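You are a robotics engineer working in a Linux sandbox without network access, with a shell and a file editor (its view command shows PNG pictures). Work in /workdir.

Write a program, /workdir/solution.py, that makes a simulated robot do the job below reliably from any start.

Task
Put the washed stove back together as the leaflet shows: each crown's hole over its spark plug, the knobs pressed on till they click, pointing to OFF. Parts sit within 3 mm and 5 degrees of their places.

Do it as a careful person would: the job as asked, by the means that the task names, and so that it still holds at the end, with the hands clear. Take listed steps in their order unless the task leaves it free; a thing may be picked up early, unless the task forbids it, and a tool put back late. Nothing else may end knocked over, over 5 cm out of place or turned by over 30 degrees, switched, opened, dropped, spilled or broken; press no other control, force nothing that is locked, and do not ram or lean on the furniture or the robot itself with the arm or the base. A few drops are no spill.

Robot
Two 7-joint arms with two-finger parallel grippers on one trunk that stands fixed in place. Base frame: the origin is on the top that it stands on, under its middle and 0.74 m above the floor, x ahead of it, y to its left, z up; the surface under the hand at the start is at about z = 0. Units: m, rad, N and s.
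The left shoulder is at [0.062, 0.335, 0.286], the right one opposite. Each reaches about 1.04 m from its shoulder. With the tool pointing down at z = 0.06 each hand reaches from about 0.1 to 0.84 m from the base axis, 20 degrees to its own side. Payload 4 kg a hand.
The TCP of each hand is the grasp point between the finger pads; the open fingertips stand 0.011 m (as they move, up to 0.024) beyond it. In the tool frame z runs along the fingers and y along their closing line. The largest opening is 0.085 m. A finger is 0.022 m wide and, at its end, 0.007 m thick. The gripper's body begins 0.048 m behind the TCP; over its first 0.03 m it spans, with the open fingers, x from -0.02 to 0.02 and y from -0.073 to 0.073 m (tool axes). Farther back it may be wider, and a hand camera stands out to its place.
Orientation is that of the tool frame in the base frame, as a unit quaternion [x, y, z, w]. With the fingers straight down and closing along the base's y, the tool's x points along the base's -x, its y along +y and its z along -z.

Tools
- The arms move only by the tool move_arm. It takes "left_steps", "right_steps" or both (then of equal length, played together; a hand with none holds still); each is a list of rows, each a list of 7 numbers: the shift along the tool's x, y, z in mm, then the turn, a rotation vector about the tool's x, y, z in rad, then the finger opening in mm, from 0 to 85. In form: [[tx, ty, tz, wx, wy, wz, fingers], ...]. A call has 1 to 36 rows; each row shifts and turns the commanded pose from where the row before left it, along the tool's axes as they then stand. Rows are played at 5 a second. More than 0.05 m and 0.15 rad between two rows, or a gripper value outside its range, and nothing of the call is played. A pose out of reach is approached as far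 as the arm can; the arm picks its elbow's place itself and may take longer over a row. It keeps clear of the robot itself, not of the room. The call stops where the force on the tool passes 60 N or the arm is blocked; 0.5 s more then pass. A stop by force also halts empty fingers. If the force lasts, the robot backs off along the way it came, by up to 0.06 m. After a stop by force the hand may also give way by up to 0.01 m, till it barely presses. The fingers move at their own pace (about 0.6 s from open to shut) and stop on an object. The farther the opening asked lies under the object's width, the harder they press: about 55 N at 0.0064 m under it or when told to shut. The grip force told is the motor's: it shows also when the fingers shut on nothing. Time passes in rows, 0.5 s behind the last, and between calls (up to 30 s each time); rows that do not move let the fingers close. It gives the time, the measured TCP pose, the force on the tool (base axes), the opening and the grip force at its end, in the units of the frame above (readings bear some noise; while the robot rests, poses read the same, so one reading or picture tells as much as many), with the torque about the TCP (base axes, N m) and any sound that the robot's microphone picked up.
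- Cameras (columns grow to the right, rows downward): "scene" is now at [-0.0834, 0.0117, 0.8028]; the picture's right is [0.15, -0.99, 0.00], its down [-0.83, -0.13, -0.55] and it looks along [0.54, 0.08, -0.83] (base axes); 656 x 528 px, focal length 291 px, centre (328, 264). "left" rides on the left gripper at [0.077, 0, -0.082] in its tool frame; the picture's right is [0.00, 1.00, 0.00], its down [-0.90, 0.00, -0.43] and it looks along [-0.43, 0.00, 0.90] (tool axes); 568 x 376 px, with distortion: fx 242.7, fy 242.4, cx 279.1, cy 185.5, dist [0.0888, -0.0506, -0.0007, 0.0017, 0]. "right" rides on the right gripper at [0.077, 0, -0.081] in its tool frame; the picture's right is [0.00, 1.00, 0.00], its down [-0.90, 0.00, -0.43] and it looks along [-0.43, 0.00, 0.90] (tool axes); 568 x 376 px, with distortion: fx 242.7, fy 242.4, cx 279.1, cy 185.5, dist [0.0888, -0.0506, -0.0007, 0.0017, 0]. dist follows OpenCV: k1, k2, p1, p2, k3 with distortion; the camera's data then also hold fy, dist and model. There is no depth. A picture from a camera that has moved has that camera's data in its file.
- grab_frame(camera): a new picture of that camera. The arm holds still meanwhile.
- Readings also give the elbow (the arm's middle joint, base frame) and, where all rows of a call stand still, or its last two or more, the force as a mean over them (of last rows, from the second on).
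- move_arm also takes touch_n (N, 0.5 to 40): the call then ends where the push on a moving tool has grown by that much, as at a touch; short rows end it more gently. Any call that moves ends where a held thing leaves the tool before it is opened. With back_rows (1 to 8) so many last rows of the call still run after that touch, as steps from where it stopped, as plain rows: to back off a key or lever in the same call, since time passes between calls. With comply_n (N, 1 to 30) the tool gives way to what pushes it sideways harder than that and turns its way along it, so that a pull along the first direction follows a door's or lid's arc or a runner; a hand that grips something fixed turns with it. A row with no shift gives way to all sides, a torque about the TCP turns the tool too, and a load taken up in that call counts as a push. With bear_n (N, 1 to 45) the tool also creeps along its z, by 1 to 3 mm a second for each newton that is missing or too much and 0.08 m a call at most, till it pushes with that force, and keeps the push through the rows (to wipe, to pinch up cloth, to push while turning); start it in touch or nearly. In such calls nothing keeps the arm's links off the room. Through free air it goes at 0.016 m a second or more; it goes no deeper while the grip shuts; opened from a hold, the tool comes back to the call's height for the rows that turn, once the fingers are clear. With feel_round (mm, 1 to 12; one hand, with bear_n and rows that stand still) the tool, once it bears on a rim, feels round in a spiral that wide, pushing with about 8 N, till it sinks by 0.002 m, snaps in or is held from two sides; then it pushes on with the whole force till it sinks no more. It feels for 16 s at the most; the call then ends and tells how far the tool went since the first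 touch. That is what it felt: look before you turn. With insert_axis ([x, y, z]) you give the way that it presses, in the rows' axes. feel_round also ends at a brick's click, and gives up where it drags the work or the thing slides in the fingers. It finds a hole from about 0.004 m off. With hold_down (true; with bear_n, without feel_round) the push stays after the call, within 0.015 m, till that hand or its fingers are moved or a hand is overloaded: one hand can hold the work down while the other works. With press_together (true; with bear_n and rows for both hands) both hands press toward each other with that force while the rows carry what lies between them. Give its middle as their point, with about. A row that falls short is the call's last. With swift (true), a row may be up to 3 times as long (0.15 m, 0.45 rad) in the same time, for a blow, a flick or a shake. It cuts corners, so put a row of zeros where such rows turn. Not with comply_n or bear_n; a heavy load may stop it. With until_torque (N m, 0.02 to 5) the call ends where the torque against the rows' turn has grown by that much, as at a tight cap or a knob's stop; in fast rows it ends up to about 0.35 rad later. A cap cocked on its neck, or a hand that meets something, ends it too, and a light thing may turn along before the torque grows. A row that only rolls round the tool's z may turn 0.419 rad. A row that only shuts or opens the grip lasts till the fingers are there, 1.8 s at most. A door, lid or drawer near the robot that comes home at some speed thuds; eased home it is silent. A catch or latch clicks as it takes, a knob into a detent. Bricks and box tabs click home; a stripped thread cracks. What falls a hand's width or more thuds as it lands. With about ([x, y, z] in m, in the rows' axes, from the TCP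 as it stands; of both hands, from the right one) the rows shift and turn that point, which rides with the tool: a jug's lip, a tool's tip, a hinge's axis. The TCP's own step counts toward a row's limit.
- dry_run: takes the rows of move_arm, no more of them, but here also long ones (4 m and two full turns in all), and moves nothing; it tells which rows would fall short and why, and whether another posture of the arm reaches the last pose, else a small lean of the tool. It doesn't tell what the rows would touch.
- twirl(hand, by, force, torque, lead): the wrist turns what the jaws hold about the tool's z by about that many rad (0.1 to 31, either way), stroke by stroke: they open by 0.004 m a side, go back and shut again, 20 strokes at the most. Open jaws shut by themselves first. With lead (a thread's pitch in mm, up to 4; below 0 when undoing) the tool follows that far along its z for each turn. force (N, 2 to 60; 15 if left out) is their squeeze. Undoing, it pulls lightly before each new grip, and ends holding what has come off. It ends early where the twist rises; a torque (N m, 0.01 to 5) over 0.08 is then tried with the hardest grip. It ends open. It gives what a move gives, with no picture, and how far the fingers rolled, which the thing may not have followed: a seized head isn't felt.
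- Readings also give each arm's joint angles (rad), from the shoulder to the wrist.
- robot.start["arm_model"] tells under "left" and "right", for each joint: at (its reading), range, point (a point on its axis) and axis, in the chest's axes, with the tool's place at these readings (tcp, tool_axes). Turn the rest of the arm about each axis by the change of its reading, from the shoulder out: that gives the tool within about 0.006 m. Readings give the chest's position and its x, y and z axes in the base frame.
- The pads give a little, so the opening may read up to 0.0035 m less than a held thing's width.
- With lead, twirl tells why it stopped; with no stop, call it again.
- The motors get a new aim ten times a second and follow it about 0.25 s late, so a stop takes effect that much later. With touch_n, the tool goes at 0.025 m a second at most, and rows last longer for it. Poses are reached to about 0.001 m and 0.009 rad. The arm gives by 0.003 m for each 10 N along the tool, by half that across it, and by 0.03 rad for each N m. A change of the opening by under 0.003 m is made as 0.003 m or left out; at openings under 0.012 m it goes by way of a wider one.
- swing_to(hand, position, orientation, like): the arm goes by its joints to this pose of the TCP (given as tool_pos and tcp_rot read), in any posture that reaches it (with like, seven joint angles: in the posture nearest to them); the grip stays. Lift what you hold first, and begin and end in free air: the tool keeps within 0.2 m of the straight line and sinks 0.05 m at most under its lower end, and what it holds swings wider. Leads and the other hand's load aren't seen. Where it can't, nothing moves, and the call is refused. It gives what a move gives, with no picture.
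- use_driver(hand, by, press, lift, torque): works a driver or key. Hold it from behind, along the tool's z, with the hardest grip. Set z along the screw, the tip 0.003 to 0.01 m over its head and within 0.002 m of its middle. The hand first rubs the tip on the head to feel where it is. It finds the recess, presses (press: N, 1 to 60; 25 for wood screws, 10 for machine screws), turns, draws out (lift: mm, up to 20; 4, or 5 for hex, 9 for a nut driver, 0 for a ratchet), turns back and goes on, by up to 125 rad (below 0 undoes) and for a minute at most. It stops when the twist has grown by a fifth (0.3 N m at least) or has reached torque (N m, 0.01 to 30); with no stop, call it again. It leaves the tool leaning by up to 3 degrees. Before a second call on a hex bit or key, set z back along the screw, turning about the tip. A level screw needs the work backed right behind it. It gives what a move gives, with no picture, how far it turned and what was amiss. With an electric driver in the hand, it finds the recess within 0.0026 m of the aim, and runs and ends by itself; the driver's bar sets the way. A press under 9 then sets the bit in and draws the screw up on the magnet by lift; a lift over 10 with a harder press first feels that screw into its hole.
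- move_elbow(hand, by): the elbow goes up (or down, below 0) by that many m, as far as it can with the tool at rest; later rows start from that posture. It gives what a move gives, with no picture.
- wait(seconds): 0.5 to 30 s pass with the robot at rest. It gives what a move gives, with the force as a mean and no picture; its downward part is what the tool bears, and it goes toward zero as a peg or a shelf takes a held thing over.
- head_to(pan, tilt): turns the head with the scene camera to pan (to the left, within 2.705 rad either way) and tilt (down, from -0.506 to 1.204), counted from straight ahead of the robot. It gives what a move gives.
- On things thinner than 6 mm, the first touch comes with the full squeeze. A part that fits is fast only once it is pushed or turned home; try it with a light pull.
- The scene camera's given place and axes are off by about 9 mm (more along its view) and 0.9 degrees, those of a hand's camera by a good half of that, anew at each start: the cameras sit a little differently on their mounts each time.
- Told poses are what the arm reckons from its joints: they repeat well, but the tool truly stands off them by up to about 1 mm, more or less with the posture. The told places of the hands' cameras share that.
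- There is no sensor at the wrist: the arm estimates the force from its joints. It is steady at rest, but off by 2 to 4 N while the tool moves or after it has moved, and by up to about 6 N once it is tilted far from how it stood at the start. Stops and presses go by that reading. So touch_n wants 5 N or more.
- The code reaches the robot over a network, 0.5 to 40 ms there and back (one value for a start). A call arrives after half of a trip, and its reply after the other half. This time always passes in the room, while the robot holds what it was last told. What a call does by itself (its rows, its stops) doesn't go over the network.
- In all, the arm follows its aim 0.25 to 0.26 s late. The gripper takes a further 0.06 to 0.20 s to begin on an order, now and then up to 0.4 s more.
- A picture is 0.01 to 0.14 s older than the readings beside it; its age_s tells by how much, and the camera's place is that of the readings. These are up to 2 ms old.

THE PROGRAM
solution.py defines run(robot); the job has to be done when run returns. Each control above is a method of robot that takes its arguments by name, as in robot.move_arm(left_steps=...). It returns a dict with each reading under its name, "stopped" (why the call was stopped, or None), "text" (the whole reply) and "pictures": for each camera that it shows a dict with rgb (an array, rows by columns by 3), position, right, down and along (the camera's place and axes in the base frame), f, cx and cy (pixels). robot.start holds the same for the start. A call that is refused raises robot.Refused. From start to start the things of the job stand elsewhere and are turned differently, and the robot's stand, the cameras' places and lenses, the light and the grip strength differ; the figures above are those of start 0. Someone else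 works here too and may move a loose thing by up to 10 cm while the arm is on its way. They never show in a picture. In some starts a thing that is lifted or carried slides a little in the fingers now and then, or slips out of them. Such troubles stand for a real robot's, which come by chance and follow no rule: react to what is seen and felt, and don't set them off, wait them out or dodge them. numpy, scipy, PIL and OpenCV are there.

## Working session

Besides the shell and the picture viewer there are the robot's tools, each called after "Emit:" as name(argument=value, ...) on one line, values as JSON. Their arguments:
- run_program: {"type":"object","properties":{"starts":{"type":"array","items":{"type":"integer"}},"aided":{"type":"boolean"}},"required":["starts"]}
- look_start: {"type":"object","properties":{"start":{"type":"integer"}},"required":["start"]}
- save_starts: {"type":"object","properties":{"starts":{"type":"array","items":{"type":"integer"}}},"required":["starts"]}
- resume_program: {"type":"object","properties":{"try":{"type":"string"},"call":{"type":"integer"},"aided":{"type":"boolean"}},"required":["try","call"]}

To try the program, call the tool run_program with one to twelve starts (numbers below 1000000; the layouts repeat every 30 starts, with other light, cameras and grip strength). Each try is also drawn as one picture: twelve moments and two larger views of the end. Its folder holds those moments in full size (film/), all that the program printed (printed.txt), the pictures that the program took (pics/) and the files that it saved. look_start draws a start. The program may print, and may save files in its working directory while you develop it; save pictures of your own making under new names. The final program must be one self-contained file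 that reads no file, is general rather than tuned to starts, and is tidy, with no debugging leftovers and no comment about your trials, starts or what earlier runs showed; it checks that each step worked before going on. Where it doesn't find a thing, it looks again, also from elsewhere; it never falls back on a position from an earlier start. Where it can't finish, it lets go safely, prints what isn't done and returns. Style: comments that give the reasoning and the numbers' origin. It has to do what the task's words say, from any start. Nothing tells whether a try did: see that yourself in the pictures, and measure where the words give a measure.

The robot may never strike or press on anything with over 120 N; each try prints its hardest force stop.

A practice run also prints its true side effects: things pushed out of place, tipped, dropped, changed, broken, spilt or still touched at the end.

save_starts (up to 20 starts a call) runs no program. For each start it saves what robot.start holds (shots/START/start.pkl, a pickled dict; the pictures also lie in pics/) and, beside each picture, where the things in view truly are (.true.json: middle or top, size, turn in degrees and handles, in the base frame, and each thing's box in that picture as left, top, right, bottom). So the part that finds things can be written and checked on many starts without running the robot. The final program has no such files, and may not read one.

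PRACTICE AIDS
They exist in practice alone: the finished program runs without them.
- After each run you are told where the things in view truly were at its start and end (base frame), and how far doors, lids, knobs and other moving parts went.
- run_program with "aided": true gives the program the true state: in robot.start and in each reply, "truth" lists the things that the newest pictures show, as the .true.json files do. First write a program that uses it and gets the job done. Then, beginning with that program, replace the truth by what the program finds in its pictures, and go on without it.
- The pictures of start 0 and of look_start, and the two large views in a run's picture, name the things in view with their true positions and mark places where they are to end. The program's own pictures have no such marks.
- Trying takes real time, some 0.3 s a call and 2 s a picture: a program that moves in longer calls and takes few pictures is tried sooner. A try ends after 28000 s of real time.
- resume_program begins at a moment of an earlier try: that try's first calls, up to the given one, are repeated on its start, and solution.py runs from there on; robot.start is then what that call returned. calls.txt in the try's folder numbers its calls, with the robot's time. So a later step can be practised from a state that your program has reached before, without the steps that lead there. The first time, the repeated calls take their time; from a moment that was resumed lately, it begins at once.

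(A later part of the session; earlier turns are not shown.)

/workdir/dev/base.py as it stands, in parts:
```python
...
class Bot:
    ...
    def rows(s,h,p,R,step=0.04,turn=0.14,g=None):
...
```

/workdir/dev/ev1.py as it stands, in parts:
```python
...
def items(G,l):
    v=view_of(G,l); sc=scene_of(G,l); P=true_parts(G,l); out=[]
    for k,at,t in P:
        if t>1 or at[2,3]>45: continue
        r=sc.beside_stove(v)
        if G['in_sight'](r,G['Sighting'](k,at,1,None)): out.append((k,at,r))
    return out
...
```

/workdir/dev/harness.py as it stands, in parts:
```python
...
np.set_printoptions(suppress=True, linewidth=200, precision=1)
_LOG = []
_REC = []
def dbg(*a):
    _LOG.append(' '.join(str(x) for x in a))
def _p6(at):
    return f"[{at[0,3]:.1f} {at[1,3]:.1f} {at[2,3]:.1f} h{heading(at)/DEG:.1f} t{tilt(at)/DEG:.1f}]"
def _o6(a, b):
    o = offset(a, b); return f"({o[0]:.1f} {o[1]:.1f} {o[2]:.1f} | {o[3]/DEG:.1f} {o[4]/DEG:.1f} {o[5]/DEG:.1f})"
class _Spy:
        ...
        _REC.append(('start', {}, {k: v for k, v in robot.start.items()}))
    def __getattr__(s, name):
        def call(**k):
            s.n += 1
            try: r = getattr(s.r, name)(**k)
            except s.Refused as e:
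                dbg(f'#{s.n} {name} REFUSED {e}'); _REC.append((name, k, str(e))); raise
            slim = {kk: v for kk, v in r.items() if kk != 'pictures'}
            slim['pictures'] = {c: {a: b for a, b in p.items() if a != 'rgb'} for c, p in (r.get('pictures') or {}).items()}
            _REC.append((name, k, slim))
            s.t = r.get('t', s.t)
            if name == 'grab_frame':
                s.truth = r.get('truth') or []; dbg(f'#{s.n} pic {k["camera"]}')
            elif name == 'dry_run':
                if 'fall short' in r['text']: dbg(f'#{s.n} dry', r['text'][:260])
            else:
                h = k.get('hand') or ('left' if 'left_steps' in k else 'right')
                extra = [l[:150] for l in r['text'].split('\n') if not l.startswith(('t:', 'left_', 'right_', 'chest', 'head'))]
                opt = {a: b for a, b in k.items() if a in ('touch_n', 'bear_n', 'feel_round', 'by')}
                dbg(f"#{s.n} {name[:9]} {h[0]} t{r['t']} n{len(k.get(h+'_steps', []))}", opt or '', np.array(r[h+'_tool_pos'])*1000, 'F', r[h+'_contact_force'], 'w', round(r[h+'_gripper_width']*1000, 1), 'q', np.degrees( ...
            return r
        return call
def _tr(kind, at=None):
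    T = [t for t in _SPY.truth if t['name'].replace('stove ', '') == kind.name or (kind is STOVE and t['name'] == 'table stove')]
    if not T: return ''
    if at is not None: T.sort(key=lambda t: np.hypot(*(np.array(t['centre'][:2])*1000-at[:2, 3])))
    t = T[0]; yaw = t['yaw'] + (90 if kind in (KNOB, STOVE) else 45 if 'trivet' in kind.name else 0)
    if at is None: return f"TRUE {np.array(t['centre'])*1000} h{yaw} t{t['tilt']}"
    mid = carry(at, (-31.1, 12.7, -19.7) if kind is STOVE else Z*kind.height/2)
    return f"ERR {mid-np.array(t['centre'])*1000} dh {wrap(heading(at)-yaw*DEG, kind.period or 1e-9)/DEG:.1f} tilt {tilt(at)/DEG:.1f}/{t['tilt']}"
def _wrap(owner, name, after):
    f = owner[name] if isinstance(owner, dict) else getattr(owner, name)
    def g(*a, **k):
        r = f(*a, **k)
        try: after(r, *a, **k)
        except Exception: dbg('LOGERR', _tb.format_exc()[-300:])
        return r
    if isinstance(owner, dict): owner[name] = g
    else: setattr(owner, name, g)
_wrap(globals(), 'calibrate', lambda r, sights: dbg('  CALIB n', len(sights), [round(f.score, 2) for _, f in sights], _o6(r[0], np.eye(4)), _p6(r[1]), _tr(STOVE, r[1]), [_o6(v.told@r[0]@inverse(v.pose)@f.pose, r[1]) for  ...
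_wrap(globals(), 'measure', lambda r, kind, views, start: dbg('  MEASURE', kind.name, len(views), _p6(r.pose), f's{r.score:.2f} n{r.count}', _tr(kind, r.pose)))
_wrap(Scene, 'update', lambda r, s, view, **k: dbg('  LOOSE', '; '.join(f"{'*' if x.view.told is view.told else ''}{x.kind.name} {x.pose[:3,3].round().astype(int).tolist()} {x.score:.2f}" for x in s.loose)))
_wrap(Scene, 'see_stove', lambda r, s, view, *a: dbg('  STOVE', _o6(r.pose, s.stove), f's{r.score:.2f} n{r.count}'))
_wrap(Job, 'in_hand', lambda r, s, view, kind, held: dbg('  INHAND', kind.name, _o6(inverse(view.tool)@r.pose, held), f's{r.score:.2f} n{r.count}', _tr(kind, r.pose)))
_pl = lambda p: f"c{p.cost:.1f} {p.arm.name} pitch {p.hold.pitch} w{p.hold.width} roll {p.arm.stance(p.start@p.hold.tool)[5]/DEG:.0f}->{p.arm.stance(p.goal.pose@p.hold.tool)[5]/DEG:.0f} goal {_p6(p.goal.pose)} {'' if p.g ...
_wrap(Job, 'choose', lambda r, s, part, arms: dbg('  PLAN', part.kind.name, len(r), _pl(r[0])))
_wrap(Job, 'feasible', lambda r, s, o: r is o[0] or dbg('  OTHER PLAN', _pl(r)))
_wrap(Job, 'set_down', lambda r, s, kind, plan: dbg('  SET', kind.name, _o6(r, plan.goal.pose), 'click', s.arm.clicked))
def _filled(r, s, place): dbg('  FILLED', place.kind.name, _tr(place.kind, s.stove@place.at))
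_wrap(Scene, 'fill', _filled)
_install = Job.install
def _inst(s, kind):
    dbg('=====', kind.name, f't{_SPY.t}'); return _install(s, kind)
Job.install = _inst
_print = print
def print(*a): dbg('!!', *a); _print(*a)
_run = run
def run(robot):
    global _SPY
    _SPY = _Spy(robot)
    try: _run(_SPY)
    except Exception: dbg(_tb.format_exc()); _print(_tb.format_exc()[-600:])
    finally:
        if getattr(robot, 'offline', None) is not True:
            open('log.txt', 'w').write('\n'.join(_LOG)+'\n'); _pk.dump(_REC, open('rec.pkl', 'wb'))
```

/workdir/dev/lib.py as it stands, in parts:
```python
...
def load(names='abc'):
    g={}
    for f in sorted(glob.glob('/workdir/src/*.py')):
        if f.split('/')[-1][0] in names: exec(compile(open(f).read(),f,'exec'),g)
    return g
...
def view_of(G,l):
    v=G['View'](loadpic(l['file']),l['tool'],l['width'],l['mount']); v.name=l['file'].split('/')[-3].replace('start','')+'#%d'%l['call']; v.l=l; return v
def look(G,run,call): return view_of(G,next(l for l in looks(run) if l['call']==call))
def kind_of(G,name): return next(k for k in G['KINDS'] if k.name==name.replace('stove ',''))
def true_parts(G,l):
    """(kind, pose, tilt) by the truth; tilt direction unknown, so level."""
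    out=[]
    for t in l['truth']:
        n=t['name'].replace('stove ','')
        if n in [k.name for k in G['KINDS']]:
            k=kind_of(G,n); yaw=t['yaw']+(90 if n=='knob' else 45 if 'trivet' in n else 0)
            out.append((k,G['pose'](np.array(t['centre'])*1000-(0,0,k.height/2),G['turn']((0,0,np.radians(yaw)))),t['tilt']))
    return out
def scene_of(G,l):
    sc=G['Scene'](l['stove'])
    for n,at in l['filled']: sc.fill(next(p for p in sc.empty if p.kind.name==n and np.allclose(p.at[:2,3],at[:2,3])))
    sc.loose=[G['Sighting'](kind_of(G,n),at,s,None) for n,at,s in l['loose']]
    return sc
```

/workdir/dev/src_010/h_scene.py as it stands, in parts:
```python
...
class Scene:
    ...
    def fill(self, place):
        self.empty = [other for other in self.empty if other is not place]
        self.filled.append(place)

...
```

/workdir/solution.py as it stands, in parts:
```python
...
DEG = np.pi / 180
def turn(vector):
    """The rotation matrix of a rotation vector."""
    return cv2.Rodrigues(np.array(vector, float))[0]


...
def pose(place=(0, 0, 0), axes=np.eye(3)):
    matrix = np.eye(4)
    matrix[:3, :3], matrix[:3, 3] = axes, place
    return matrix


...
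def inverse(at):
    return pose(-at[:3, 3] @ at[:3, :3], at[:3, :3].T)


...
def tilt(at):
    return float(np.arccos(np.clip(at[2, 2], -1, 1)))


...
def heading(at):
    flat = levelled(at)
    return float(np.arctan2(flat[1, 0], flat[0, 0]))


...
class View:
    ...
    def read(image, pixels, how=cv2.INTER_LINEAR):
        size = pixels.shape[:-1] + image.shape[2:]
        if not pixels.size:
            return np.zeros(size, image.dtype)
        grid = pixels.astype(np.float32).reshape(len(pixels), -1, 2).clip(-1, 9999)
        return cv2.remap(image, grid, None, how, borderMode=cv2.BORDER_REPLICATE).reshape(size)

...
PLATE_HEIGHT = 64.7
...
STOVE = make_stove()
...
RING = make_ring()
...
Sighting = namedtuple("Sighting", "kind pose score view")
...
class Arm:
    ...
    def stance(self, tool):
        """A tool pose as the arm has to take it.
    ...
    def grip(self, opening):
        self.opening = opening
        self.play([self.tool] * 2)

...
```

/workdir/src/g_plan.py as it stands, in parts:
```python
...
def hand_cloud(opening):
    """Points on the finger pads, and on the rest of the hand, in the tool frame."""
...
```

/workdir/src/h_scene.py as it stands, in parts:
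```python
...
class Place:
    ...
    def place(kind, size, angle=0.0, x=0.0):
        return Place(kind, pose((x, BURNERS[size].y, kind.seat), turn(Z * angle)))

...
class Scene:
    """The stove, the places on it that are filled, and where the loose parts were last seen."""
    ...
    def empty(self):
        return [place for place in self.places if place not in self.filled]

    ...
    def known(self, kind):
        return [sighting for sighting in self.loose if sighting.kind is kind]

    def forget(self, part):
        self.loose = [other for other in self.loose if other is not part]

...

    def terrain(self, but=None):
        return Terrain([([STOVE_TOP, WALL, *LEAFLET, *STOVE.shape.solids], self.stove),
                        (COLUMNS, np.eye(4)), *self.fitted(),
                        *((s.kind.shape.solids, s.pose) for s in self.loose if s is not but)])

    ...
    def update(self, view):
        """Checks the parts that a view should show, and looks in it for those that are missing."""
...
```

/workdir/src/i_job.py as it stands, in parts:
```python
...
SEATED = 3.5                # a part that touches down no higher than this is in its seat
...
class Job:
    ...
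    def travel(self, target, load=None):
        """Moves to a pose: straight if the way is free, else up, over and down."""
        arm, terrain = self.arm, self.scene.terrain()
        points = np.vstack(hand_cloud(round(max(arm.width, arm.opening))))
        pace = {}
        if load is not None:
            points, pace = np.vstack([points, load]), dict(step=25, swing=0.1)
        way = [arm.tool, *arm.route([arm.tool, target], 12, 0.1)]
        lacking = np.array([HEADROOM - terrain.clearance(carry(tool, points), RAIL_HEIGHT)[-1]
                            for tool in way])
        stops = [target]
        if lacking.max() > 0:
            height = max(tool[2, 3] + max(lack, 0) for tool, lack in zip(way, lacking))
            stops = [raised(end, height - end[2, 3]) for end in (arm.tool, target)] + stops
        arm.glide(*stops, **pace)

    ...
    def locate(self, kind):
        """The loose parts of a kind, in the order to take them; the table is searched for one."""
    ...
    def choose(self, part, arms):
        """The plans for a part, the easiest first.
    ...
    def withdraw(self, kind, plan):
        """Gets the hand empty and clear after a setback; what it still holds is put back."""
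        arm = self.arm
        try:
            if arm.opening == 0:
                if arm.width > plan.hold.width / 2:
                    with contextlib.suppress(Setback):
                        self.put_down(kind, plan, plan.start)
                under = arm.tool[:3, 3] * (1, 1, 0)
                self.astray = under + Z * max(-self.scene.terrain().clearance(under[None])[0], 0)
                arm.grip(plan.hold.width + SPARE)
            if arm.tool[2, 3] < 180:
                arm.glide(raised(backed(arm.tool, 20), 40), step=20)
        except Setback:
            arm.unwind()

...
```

```bash
cd /workdir; python3 - <<'E'
def sub(f,a,b):
    s=open(f).read(); assert s.count(a)>=1,(f,a); open(f,'w').write(s.replace(a,b))
f='src/i_job.py'
sub(f,'''        arm, terrain = self.arm, self.scene.terrain()
        points = np.vstack(hand_cloud(round(max''','''        arm, terrain = self.arm, self.scene.terrain(columns=False)    # a route goes round those
        points = np.vstack(hand_cloud(round(max''')
sub(f,'''            if arm.opening == 0:
                if arm.width''','''            if arm.opening == 0:
                arm.grip(0)
                if arm.width''')
sub('src/h_scene.py','def terrain(self, but=None):','def terrain(self, but=None, columns=True):')
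sub('src/h_scene.py','(COLUMNS, np.eye(4))','(COLUMNS if columns else [], np.eye(4))')
f='dev/harness.py'
s=open(f).read(); a=s.index("def _wrap(")
head=s[:a].replace("Z*kind.height/2","Z*_H(kind)/2").replace("(-31.1, 12.7, -19.7)","(-32.3, 12.0, -19.7)").replace("def _tr(","def _H(kind): return 8 if kind is RING else kind.hull[:,2].max()\ndef _tr(")
head=head.replace("""            s.n += 1
""","""            s.n += 1
            fake = name == 'move_arm' and s.inject(k)
""").replace("""            slim = {kk""","""            if fake: r['text'] += '\\nINJECTED: the held thing left the tool'
            slim = {kk""").replace("""    def __getattr__(s, name):""","""    carrying = False
    def inject(s, k):
        if not s.carrying: return False
        s.carrying = False
        key = 'left_steps' if 'left_steps' in k else 'right_steps'; rows = k[key]
        if len(rows) < 6 or _RNG.random() > _DROP: return False
        at = int(_RNG.integers(len(rows)//4, len(rows)-1)); rows = [list(r) for r in rows[:at+2]]
        for r in rows[at-1:]: r[6] = min(85.0, s.held + 16)
        k[key] = rows; return True
    def __getattr__(s, name):""").replace("_LOG = []","_DROP = 0.0\n_LOG = []")
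s=head+'''def _wrap(owner, name, after):
    f = owner[name] if isinstance(owner, dict) else getattr(owner, name)
    def g(*a, **k):
        r = f(*a, **k)
        try: after(r, *a, **k)
        except Exception: dbg('LOGERR', _tb.format_exc()[-300:])
        return r
    if isinstance(owner, dict): owner[name] = g
    else: setattr(owner, name, g)
_wrap(globals(), 'calibrate', lambda r, sights: dbg('  CALIB n', len(sights), [round(f.score, 2) for _, f in sights], _o6(r[0], np.eye(4)), _p6(r[1]), _tr(STOVE, r[1])))
_wrap(globals(), 'measure', lambda r, kind, views, start, **k: dbg('  MEASURE', kind.name, len(views), _p6(r.pose), f's{r.score:.2f} n{r.count}', _tr(kind, r.pose), 'from', _o6(r.pose, start)))
_ls = lambda s, view=None: '; '.join(f"{'*' if view and x.view.told is view.told else ''}{x.kind.name} {x.pose[:3,3].round().astype(int).tolist()} {x.score:.2f}" + (f' t{tilt(x.pose)/DEG:.0f}' if tilt(x.pose) > .1 else '') for x in s.loose)
_wrap(Scene, 'update', lambda r, s, view, **k: dbg('  LOOSE', _ls(s, view)))
_wrap(Job, 'seek', lambda r, s, kind, point: dbg('  SEEK', kind.name, point, '->', [(_p6(x.pose), round(x.score, 2), _tr(kind, x.pose)) for x in s.scene.known(kind)], _tr(kind)))
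_wrap(Scene, 'see_stove', lambda r, s, view, *a: dbg('  STOVE', _o6(r.pose, s.stove), f's{r.score:.2f} n{r.count}'))
_wrap(Job, 'in_hand', lambda r, s, view, kind, hold: dbg('  INHAND', kind.name, _o6(inverse(view.tool)@r.pose, inverse(hold.tool)), f's{r.score:.2f} n{r.count}', _tr(kind, r.pose)))
_pl = lambda p: f"c{p.cost:.1f} {p.arm.name} pitch {p.hold.pitch} w{p.hold.width} roll {p.arm.stance(p.start@p.hold.tool)[5]/DEG:.0f}->{p.arm.stance(p.goal.pose@p.hold.tool)[5]/DEG:.0f} goal {_p6(p.goal.pose)} {'' if p.goal.place else 'STOPOVER'}"
_wrap(Job, 'choose', lambda r, s, part, arms: dbg('  PLAN', part.kind.name, len(r), r and _pl(r[0])))
_wrap(Job, 'feasible', lambda r, s, o: r is o[0] or dbg('  OTHER PLAN', _pl(r)))
_wrap(Job, 'probe', lambda r, s, tool: dbg('  PROBE', _o6(s.arm.tool, tool), f'h {r:.2f}'))
def _seated(r, s, place, view):
    ts = [t for t in _SPY.truth if t['name'] == 'table stove']; at = s.scene.stove @ place.at
    if ts: at = pose(np.r_[np.array(ts[0]['centre'][:2])*1000, PLATE_HEIGHT], turn(Z*heading(s.scene.stove))) @ pose((32.3, -12, 0)) @ place.at
    dbg('  SEATED', r, place.kind.name, _tr(place.kind, at))
_wrap(Job, 'is_seated', _seated)
_install = Job.install
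def _inst(s, kind):
    dbg('=====', kind.name, f't{_SPY.t}'); return _install(s, kind)
Job.install = _inst
_bring = Job.bring
def _br(s, kind, plan, at):
    _SPY.carrying = bool(plan.goal.place) and at is plan.goal.pose; _SPY.held = plan.hold.width; return _bring(s, kind, plan, at)
Job.bring = _br
_print = print
def print(*a): dbg('!!', *a); _print(*a)
_run = run
def run(robot):
    global _SPY, _RNG
    _SPY = _Spy(robot); _RNG = np.random.default_rng(int(robot.start['pictures']['left']['f']*1000) + int(_DROP*1000))
    try: _run(_SPY)
    except Exception: dbg(_tb.format_exc()); _print(_tb.format_exc()[-600:])
    finally:
        if getattr(robot, 'offline', None) is not True:
            open('log.txt', 'w').write('\\n'.join(_LOG)+'\\n'); _pk.dump(_REC, open('rec.pkl', 'wb'))
'''
open(f,'w').write(s)
f='dev/lib.py'
sub(f,"-(0,0,k.height/2)","-(0,0,height(k)/2)")
sub(f,"def kind_of","def height(k): return 8 if k.name=='ring' else k.hull[:,2].max()\ndef kind_of")
sub(f,"sc.fill(next(","sc.filled.append(next(")
sub(f,"at,s,None) for","at,s,view_of(G,l) if 0 else None) for")
E
cat > dev/build.sh <<'E'
#!/bin/sh
# build.sh [clean | DROP-probability]
cd /workdir; cat src/*.py > solution.py
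[ "$1" = clean ] || sed "s/^_DROP = .*/_DROP = ${1:-0.0}/" dev/harness.py >> solution.py
python3 -m py_compile solution.py && wc -l solution.py
E
dev/build.sh; python3 -m pyflakes solution.py 2>/dev/null | head
cat > dev/t12.py <<'E'
# planner over all layouts from truth
from lib import *
G=load('abcdefghi'); globals().update({k:v for k,v in G.items() if not k.startswith('__')})
class Rb: pass
for s in map(int,sys.argv[1:]):
    rb=Rb(); rb.start=pickle.load(open(f'../shots/{s}/start.pkl','rb'))
    T={}
    for c in('scene','left','right'):
        for t in json.load(open(f'../shots/{s}/pics/000_{c}.true.json'))['things']: T[t['name'],tuple(t['centre'])]=t
    T=list(T.values()); st=[t for t in T if t['name']=='table stove'][0]
    job=Job(rb); job.scene=sc=Scene(pose(np.r_[st['centre'][:2],0.0647]*1000,turn(Z*(st['yaw']+90)*DEG))@pose((32.3,-12,0)))
    sc.loose=[Sighting(k,at,1,None) for k,at,t in true_parts(G,{'truth':T})]
    out=[]; t0=time.time()
    while sc.empty:
        k=sc.empty[0].kind
        if not sc.known(k): out.append('unseen'); break
        part=job.locate(k)[0]; P=job.choose(part,job.arms)
        if not P: out.append(f'{k.name} FAIL {part.pose[:3,3]}'); sc.filled.append(sc.empty[0]); sc.forget(part); continue
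        p=P[0]
        out.append(f"{k.name[0]}{k.name.split()[-1][:2]}:{p.arm.name[0]}{p.hold.pitch or ''}/{p.cost:.0f}"+('' if p.goal.place else '>')+('e' if p.hold.width==34 else ''))
        sc.forget(part)
        if part.pose[2,3]<45: sc.vacated.append(part.pose[:3,3])
        if p.goal.place: sc.filled.append(p.goal.place)
        else: sc.loose.append(Sighting(k,p.goal.pose,1,None))
    print(s,*out,f'{time.time()-t0:.0f}s')
E
cd dev; ls ../shots | wc -l; (python3 t12.py 0 1 2 3 4 5 6 7 8 9 10 11 12 13 14 > /tmp/a.txt & python3 t12.py 15 16 17 18 19 20 21 22 23 24 25 26 27 28 29 > /tmp/b.txt; wait); cat /tmp/a.txt /tmp/b.txt | sed 's/\b[a-z]*:[lr]\(-\?8\)\?\/[012] //g'
```

```text
1756 solution.py
40
0 mca:r-16/2 kkn:l-40/13> kkn:r-16/6e 3s
1 scr:r-16/4 kkn:l-32/13>e kkn:l-8/7e 2s
2 kkn:l-8/5 unseen 3s
3 kkn:l-40/16>e kkn:r-16/7 3s
4 kkn:l-32/13>e 3s
5 cca:l-16/2 kkn:l-16/5 2s
6 kkn:l-24/11>e kkn:l8/8 3s
7 mca:r-16/2 kkn:l-32/12>e kkn:r-24/11>e kkn:r-8/4 3s
8 kkn:l-32/13>e kkn:r-16/5 2s
9 kkn:l-16/5 kkn:r-8/5e 2s
10 mca:r-16/2 kkn:l-8/7e unseen 2s
11 kkn:l-16/5 kkn:r-16/8e 2s
12 kkn:l8/5 kkn:r/2e 2s
13 kkn:l-24/8> kkn:r-16/5 2s
14 kkn:l-24/11>e kkn:r-16/8 3s
15 kkn:l-24/10>e kkn:r-16/5 3s
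16 scr:r-8/5 kkn:l-32/12> kkn:r-8/3e 3s
17 mca:l16/4 kkn:l-32/13> kkn:r-16/5 kkn:r-40/27> kkn:r-8/7 2s
18 mca:r-16/2 kkn:l-40/18> kkn:r-32/17> kkn:l-16/5 3s
19 mca:r-16/2 kkn:l-24/9> kkn:r-24/12 3s
20 kkn:l-8/5 kkn:l/5 unseen 2s
21 kkn:l-16/5 kkn:r-16/5 2s
22 mcr:r-16/2 lcr:l-16/2 sca:r-16/2 mca:l-16/6 kkn:l-32/12> kkn:l16/10 unseen 2s
23 kkn:r-24/10> unseen 3s
24 mca:r-16/2 kkn:l-32/14>e kkn:r-8/3 kkn:l-16/8 2s
25 kkn:l-32/13>e kkn:l-8/8 3s
26 scr:r/3 kkn:l-32/12> kkn:r16/9e 2s
27 mca:r-16/2 kkn:l-32/11> kkn:l/6e kkn:r-8/13> kkn:r8/6 3s
28 mca:r-16/2 kkn:l-32/12> kkn:r-32/13> kkn:r-8/13> kkn:r/5 3s
29 mca:r-16/2 kkn:r8/8e kkn:r-16/6 2s
```

Emit:
run_program(starts=[6,17], aided=true)

```text
start 6: the program ran to its end; ended at 568 s after 305 calls; force stops 0; side effects: none; picture: runs/013_start6/film.png
truly, at the start (base frame, m): table stove middle [0.356, 0.088, 0.045], turned -93.0 degrees; stove ring middle [0.269, 0.519, 0.019], turned -82.0 degrees; large stove crown middle [0.342, 0.396, 0.027], turned -7.0 degrees; centre stove cap middle [0.523, 0.403, 0.018], turned -82.0 degrees; large trivet middle [0.525, 0.574, 0.035], turned -103.0 degrees; small stove crown middle [0.365, -0.19, 0.019], turned -110.0 degrees; small stove cap middle [0.275, -0.19, 0.018], turned -90.0 degrees; small trivet middle [0.485, -0.2, 0.037], turned -105.0 degrees; medium stove crown middle [0.365, -0.275, 0.02], turned 60.0 degrees; medium stove cap middle [0.275, -0.28, 0.018], turned -90.0 degrees; medium trivet middle [0.496, -0.374, 0.037], turned 179.0 degrees; stove knob middle [0.227, 0.365, 0.022], turned -116.0 degrees; stove knob middle [0.376, -0.407, 0.018], turned -132.0 degrees; stove knob middle [0.235, -0.383, 0.022], turned 3.0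 degrees; stove leaflet middle [0.64, 0.09, 0.133], turned -90.0 degrees; teal trivet board middle [0.385, -0.27, 0.009], turned -90.0 degrees
truly, at the end (base frame, m): table stove middle [0.356, 0.088, 0.045], turned -93.0 degrees; stove ring middle [0.395, 0.206, 0.099], turned -133.0 degrees; large stove crown middle [0.394, 0.206, 0.092], turned -53.0 degrees; centre stove cap middle [0.395, 0.205, 0.112], turned -115.0 degrees; large trivet middle [0.394, 0.206, 0.095], turned 177.0 degrees; small stove cap middle [0.388, 0.075, 0.096], turned -78.0 degrees; small trivet middle [0.388, 0.075, 0.095], turned -93.0 degrees; medium stove crown middle [0.382, -0.047, 0.085], turned -23.0 degrees; medium stove cap middle [0.382, -0.047, 0.098], turned -63.0 degrees; medium trivet middle [0.381, -0.046, 0.095], turned -93.0 degrees; stove knob middle [0.266, 0.212, 0.082], turned -92.0 degrees; stove knob middle [0.26, 0.081, 0.082], turned -93.0 degrees; stove knob middle [0.254, -0.04, 0.082], turned -93.0 degrees; yellow t-shirt middle [0.174, -0.6, 0.022], its own corners (two of the hem, then the upper outer ends) [[0.224, -0.576, 0.003], [0.169, -0.606, 0.002], [0.141, -0.538, 0.001], [0.217, -0.715, 0.001]], the middle of its top edge [0.128, -0.635, 0.002], 22% lying open; teal burner board middle [0.377, 0.468, 0.009], turned -82.0 degrees; towel middle [0.179, 0.796, 0.024], its own corners [[0.228, 0.734, 0.02], [0.117, 0.678, 0.004], [0.186, 0.742, 0.064], [0.291, 0.967, 0.001]], 24% lying open
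ring: it doesn't sit rightly
ring: no grip reaches it
ring: no grip reaches it
ring: no grip reaches it
not done: []

start 17: the program ran to its end; ended at 498 s after 267 calls; force stops 0; side effects: none; picture: runs/013_start17/film.png
truly, at the start (base frame, m): table stove middle [0.275, 0.14, 0.045], turned -90.0 degrees; stove ring middle [0.191, 0.579, 0.019], turned -92.0 degrees; large stove crown middle [0.242, 0.445, 0.027], turned -17.0 degrees; centre stove cap middle [0.421, 0.421, 0.018], turned -92.0 degrees; large trivet middle [0.469, 0.575, 0.035], turned -131.0 degrees; small stove crown middle [0.245, -0.11, 0.019], turned 23.0 degrees; small stove cap middle [0.175, -0.14, 0.018], turned -90.0 degrees; small trivet middle [0.417, -0.15, 0.037], turned 166.0 degrees; medium stove crown middle [0.265, -0.225, 0.02], turned 60.0 degrees; medium stove cap middle [0.175, -0.23, 0.018], turned -90.0 degrees; medium trivet middle [0.414, -0.347, 0.035], turned 7.0 degrees; stove knob middle [0.0, 0.43, 0.014], turned -142.0 degrees; stove knob middle [0.255, -0.31, 0.022], turned -125.0 degrees; stove knob middle [0.147, -0.344, 0.022], turned -85.0 degrees; stove leaflet middle [0.533, 0.151, 0.133], turned -91.0 degrees; teal trivet board middle [0.285, -0.22, 0.009], turned -90.0 degrees
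truly, at the end (base frame, m): table stove middle [0.275, 0.14, 0.045], turned -90.0 degrees; stove ring middle [0.307, 0.259, 0.099], turned 179.0 degrees; large stove crown middle [0.307, 0.261, 0.092], turned -50.0 degrees; centre stove cap middle [0.307, 0.26, 0.112], turned 178.0 degrees; large trivet middle [0.307, 0.261, 0.095], turned -180.0 degrees; small stove crown middle [0.307, 0.128, 0.084], turned 40.0 degrees; small stove cap middle [0.307, 0.129, 0.096], turned -90.0 degrees; small trivet middle [0.308, 0.128, 0.095], turned 180.0 degrees; medium stove cap middle [0.308, 0.007, 0.098], turned -16.0 degrees; medium trivet middle [0.307, 0.007, 0.095], turned 90.0 degrees; stove knob middle [0.179, 0.128, 0.082], turned -90.0 degrees; stove knob middle [0.179, 0.007, 0.082], turned -89.0 degrees; stove knob middle [0.179, 0.26, 0.082], turned -89.0 degrees; teal burner board middle [0.289, 0.51, 0.009], turned -92.0 degrees; yellow t-shirt middle [0.073, -0.55, 0.022], its own corners (two of the hem, then the upper outer ends) [[0.124, -0.527, 0.003], [0.069, -0.556, 0.002], [0.041, -0.488, 0.001], [0.117, -0.665, 0.001]], the middle of its top edge [0.028, -0.585, 0.002], 22% lying open; towel middle [0.079, 0.846, 0.024], its own corners [[0.128, 0.784, 0.02], [0.017, 0.728, 0.004], [0.086, 0.792, 0.064], [0.191, 1.017, 0.001]], 24% lying open
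not done: []
```

```bash
cd /workdir/dev; for s in 6 17; do grep -E '=====|PROBE|SEATED|!!|SEEK' ../runs/013_start$s/log.txt | sed -E 's/  PROBE \((\S+ \S+) .*h (\S+)/(\1) \2/' | tr '\n' ' ' | sed 's/=====/\n/g' | cut -c1-420; done; n=$(grep -n "sit rightly" ../runs/013_start6/log.txt | cut -d: -f1); sed -n "$((n-16)),$((n))p" ../runs/013_start6/log.txt | cut -c1-200 | grep -v move_arm
```

```text
 medium crown t66.6 (1.9 0.5) -0.41   SEATED True medium crown ERR [-0.2 -0.4 -1.5] dh 0.2 tilt 0.0/0 
 small crown t86.7 (-0.3 -1.6) -0.12   SEATED True small crown ERR [-0.3  0.4 -1.5] dh 0.1 tilt 0.0/0 
 large crown t118.9 (-1.7 0.4) 2.00   SEATED True large crown ERR [ 0.2 -0.8 -1.3] dh 0.1 tilt 0.0/0 
 ring t137.8 (-1.1 -0.5) 1.80 (0.4 0.8) -0.10   SEATED False ring ERR [-2.8 -0.8 -0.1] dh -0.0 tilt 0.0/0 !! ring: it doesn't sit rightly   SEEK ring [394.3 206.1  95.5] -> [('[400.5 194.3 81.9 h3.0 t7.3]', 0.91, 'ERR [  3.8 -13.1 -13.1] dh 0.0 tilt 7.3/0')] TRUE [397. 207.  99.] h-144.0 t0 !! ring: no grip reaches it   SEEK ring [400.5 194.3  81.9] -> [('[398.7 196.6 84.3 h4.0 t5.7]', 0.9, 'ERR [  1.9 -10.7 -10.7] d
 centre cap t247.2 (-1.0 -1.2) 1.46 (0.4 -0.1) 1.56 (0.2 0.1) 1.56 (-0.5 -0.0) 1.46 (0.4 -0.0) 1.36 (-0.8 0.4) 1.36 (0.6 0.2) 0.86 (0.3 0.3) 1.36 (-0.3 -0.6) 1.56 (0.2 -0.5) 1.16 (-0.3 0.9) 1.26 (0.5 0.5) 1.56 (-0.2 -1.1) 1.96 (-0.3 0.8) 1.46 (-0.2 0.6) 1.56   SEATED True centre cap ERR [-0.8  1.2 -0.4] dh -0.0 tilt 0.0/0 
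 small cap t305.4 (1.5 1.0) 1.78 (0.4 0.4) -0.22   SEATED True small cap ERR [ 0.7 -0.6 -1.2] dh -0.0 tilt 0.0/0 
 medium cap t334.4 (1.0 1.2) 2.44 (0.9 -0.3) 2.24 (-0.4 -0.3) 1.24   SEATED True medium cap ERR [-0.2  0.6 -0.8] dh 0.0 tilt 0.0/0 
 medium trivet t361.0 (1.3 1.1) 0.06   SEATED True medium trivet ERR [ 0.8 -0.4 -1.1] dh 0.2 tilt 0.0/0 
 small trivet t383.6 (1.3 1.1) -0.06   SEATED True small trivet ERR [-0.3 -0.6 -1.1] dh 0.2 tilt 0.0/0 
 large trivet t404.5 (-1.7 0.3) 0.17   SEATED True large trivet ERR [ 0.2  0.2 -1.1] dh 0.1 tilt 0.0/0 
 knob t431.0   SEEK knob [273.2 146.1  65.1] -> [('[232.8 -385.4 6.0 h93.8 t0.4]', 0.97, 'ERR [-2.1 -2.4 -2.6] dh 0.8 tilt 0.4/0'), ('[374.9 -403.5 4.0 h-40.6 t17.2]', 0.94, 'ERR [-1.2  0.5 -1.2] dh 1.4 tilt 17.2/17'), ('[276.8 146.1 67.0 h-1.6 t0.3]', 0.93, 'ERR [ 0.8 -0.   0.4] dh 1.4 tilt 0.3/0')] TRUE [276. 146.  80.] h-3.0 t0 (-1.0 -0.2) 0.21   SEATED True knob ERR [ 0.4  0.6 -0.9] dh -0.9 tilt 0.0/0 
 knob t482.7 (-0.3 -0.5) 0.74   SEATED True knob ERR [-0.2 -0.1 -0.9] dh 0.1 tilt 0.0/0 
 knob t508.8 (1.4 -0.1) 7.95 (-0.5 0.0) 7.85 (1.2 -0.4) 8.95 (0.1 -0.1) 9.65 (0.9 0.2) 9.15 (-1.5 0.5) 10.35 (0.1 0.8) -0.05   SEATED True knob ERR [-0.2 -0.3 -0.9] dh 0.2 tilt 0.0/0 !! not done: [] 

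 medium crown t63.7 (-0.8 -1.0) -0.81   SEATED True medium crown ERR [-0.7 -1.  -1.5] dh 0.0 tilt 0.0/0 
 small crown t82.3 (0.9 -0.4) 0.20   SEATED True small crown ERR [-0.7  0.  -1.5] dh 0.0 tilt 0.0/0 
 large crown t103.0 (0.7 2.2) 2.52   SEATED True large crown ERR [ 0.2 -1.  -1.3] dh 0.1 tilt 0.0/0 
 ring t126.4 (1.1 1.4) 1.89 (0.1 -0.6) 0.49   SEATED True ring ERR [ 0.2  1.  -0.1] dh 0.0 tilt 0.0/0 
 centre cap t149.7 (0.6 1.4) 1.87 (-0.1 0.0) 1.67 (0.4 -0.3) 1.87 (-0.1 -0.0) -0.03   SEATED True centre cap ERR [ 0.2  0.  -0.4] dh -0.0 tilt 0.0/0 
 small cap t179.1 (-0.2 -2.0) 0.57 (-0.2 -0.1) 0.17 (0.2 0.1) 0.27 (0.0 -0.0) 0.17 (0.4 -0.1) -0.03 (-0.0 0.4) 0.27 (-0.3 -0.3) -1.63   SEATED True small cap ERR [ 0.3 -1.  -1.2] dh -0.0 tilt 0.0/0 
 medium cap t220.6 (0.2 0.1) 2.63 (0.5 0.1) 2.13 (0.3 0.1) 0.73   SEATED True medium cap ERR [-0.5  0.  -0.8] dh -0.0 tilt 0.0/0 
 medium trivet t257.7 (0.4 -1.5) -0.15   SEATED True medium trivet ERR [ 0.3  0.  -1.1] dh 0.0 tilt 0.0/0 
 small trivet t282.9 (1.0 -1.3) -0.44   SEATED True small trivet ERR [-0.7  0.  -1.1] dh 0.0 tilt 0.0/0 
 large trivet t303.5 (0.6 1.7) 0.05   SEATED True large trivet ERR [ 0.2  0.  -1.1] dh 0.1 tilt 0.0/0 
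 knob t331.5   SEEK knob [188.3  67.9  65.3] -> [('[147.4 -343.1 7.4 h4.5 t0.7]', 0.96, 'ERR [ 0.6  0.9 -1.2] dh -0.5 tilt 0.7/0'), ('[255.4 -308.9 7.9 h-34.0 t0.2]', 0.95, 'ERR [ 0.4  1.1 -0.7] dh 1.0 tilt 0.2/0'), ('[188.0 66.1 66.1 h104.3 t0.5]', 0.92, 'ERR [-0.1 -0.  -0.5] dh -0.7 tilt 0.5/0')] TRUE [188.  66.  80.] h105.0 t0 (0.2 0.0) 0.53   SEATED True knob ERR [ 0.3 -0.1 -0.9] dh 0.1 tilt 0.0/0 
 knob t397.7 (-0.7 -1.4) -0.16   SEATED True knob ERR [ 0.3 -0.  -0.9] dh -1.0 tilt 0.0/0 
 knob t429.6   SEEK knob [189.3  69.1  64.8] -> [('[189.6 71.4 66.4 h75.1 t0.3]', 0.97, 'ERR [ 0.5  1.4 -0.2] dh 0.1 tilt 0.3/0')] TRUE [179. 128.  82.] h0.0 t0 (-0.3 -1.2) 0.15   SEATED True knob ERR [ 0.3 -0.  -0.9] dh -1.0 tilt 0.0/0 !! not done: [] 
#91 pic left
  STOVE (0.1 -0.1 0.2 | -0.1 0.2 0.0) s0.95 n192
  MEASURE ring 1 [396.6 207.3 95.4 h-2.8 t0.0] s0.80 n77 ERR [-0.4  0.3  0.4] dh 0.0 tilt 0.0/0 from (2.2 1.2 -0.0 | 0.0 -0.1 -0.0)
#93 pic left
  STOVE (0.3 -0.4 -0.2 | -0.1 0.0 0.0) s0.86 n243
  MEASURE ring 1 [396.9 206.9 95.4 h-2.8 t0.0] s0.69 n83 ERR [-0.1 -0.1  0.4] dh -0.0 tilt 0.0/0 from (2.4 1.1 0.3 | 0.1 0.0 0.0)
#95 pic left
  STOVE (0.2 0.0 0.2 | -0.0 0.0 0.0) s0.97 n120
  MEASURE ring 1 [397.0 207.4 95.1 h-2.9 t0.0] s0.89 n84 ERR [0.  0.4 0.1] dh 0.0 tilt 0.0/0 from (2.5 1.3 -0.5 | -0.0 0.0 -0.0)
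#97 pic left
  SEATED False ring ERR [-2.8 -0.8 -0.1] dh -0.0 tilt 0.0/0
!! ring: it doesn't sit rightly
```

```bash
cd /workdir; ls; ls src dev runs; wc -l src/*; cat dev/build.sh
```

```text
__pycache__
dev
m.png
m2.png
m3.png
pics
runs
shots
solution.py
src
start0
tab.py
tab.txt
tab2.py
dev:
ba.py
ba2.py
base.py
build.sh
corr0.pkl
crop.py
e1.py
e2.py
e3.py
ev1.py
ev2.py
geo1.py
geo2.py
geo3.py
geo4.py
geo5.py
harness.py
lg.py
lib.py
mont.py
off.py
p1.py
pfit.py
plugs.py
replay.py
src_010
st.py
stove0.pkl
t1.py
t10.py
t11.py
t12.py
t13.py
t2.py
t3.py
t4.py
t5.py
t6.py
t7.py
t8.py
t9.py
v1.py
v2.py
v3.py
v4.py
v5.py
variants.py
x1.py
x2.py

runs:
002_start1
004_start0
005_start0
006_start0
007_start17
007_start22
007_start6
008_start0
008_start17
008_start19
009_start19
010_start1
010_start10
010_start17
010_start2
010_start24
010_start28
010_start3
010_start4
010_start5
010_start6
010_start7
010_start8
011_start0
012_start8
013_start17
013_start6

src:
a_geo.py
b_shape.py
c_view.py
d_parts.py
e_find.py
f_arm.py
g_plan.py
h_scene.py
i_job.py
  114 src/a_geo.py
   99 src/b_shape.py
  209 src/c_view.py
  150 src/d_parts.py
  222 src/e_find.py
  187 src/f_arm.py
  153 src/g_plan.py
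  115 src/h_scene.py
  404 src/i_job.py
 1653 total
#!/bin/sh
# build.sh [clean | DROP-probability]
cd /workdir; cat src/*.py > solution.py
[ "$1" = clean ] || sed "s/^_DROP = .*/_DROP = ${1:-0.0}/" dev/harness.py >> solution.py
python3 -m py_compile solution.py && wc -l solution.py
```

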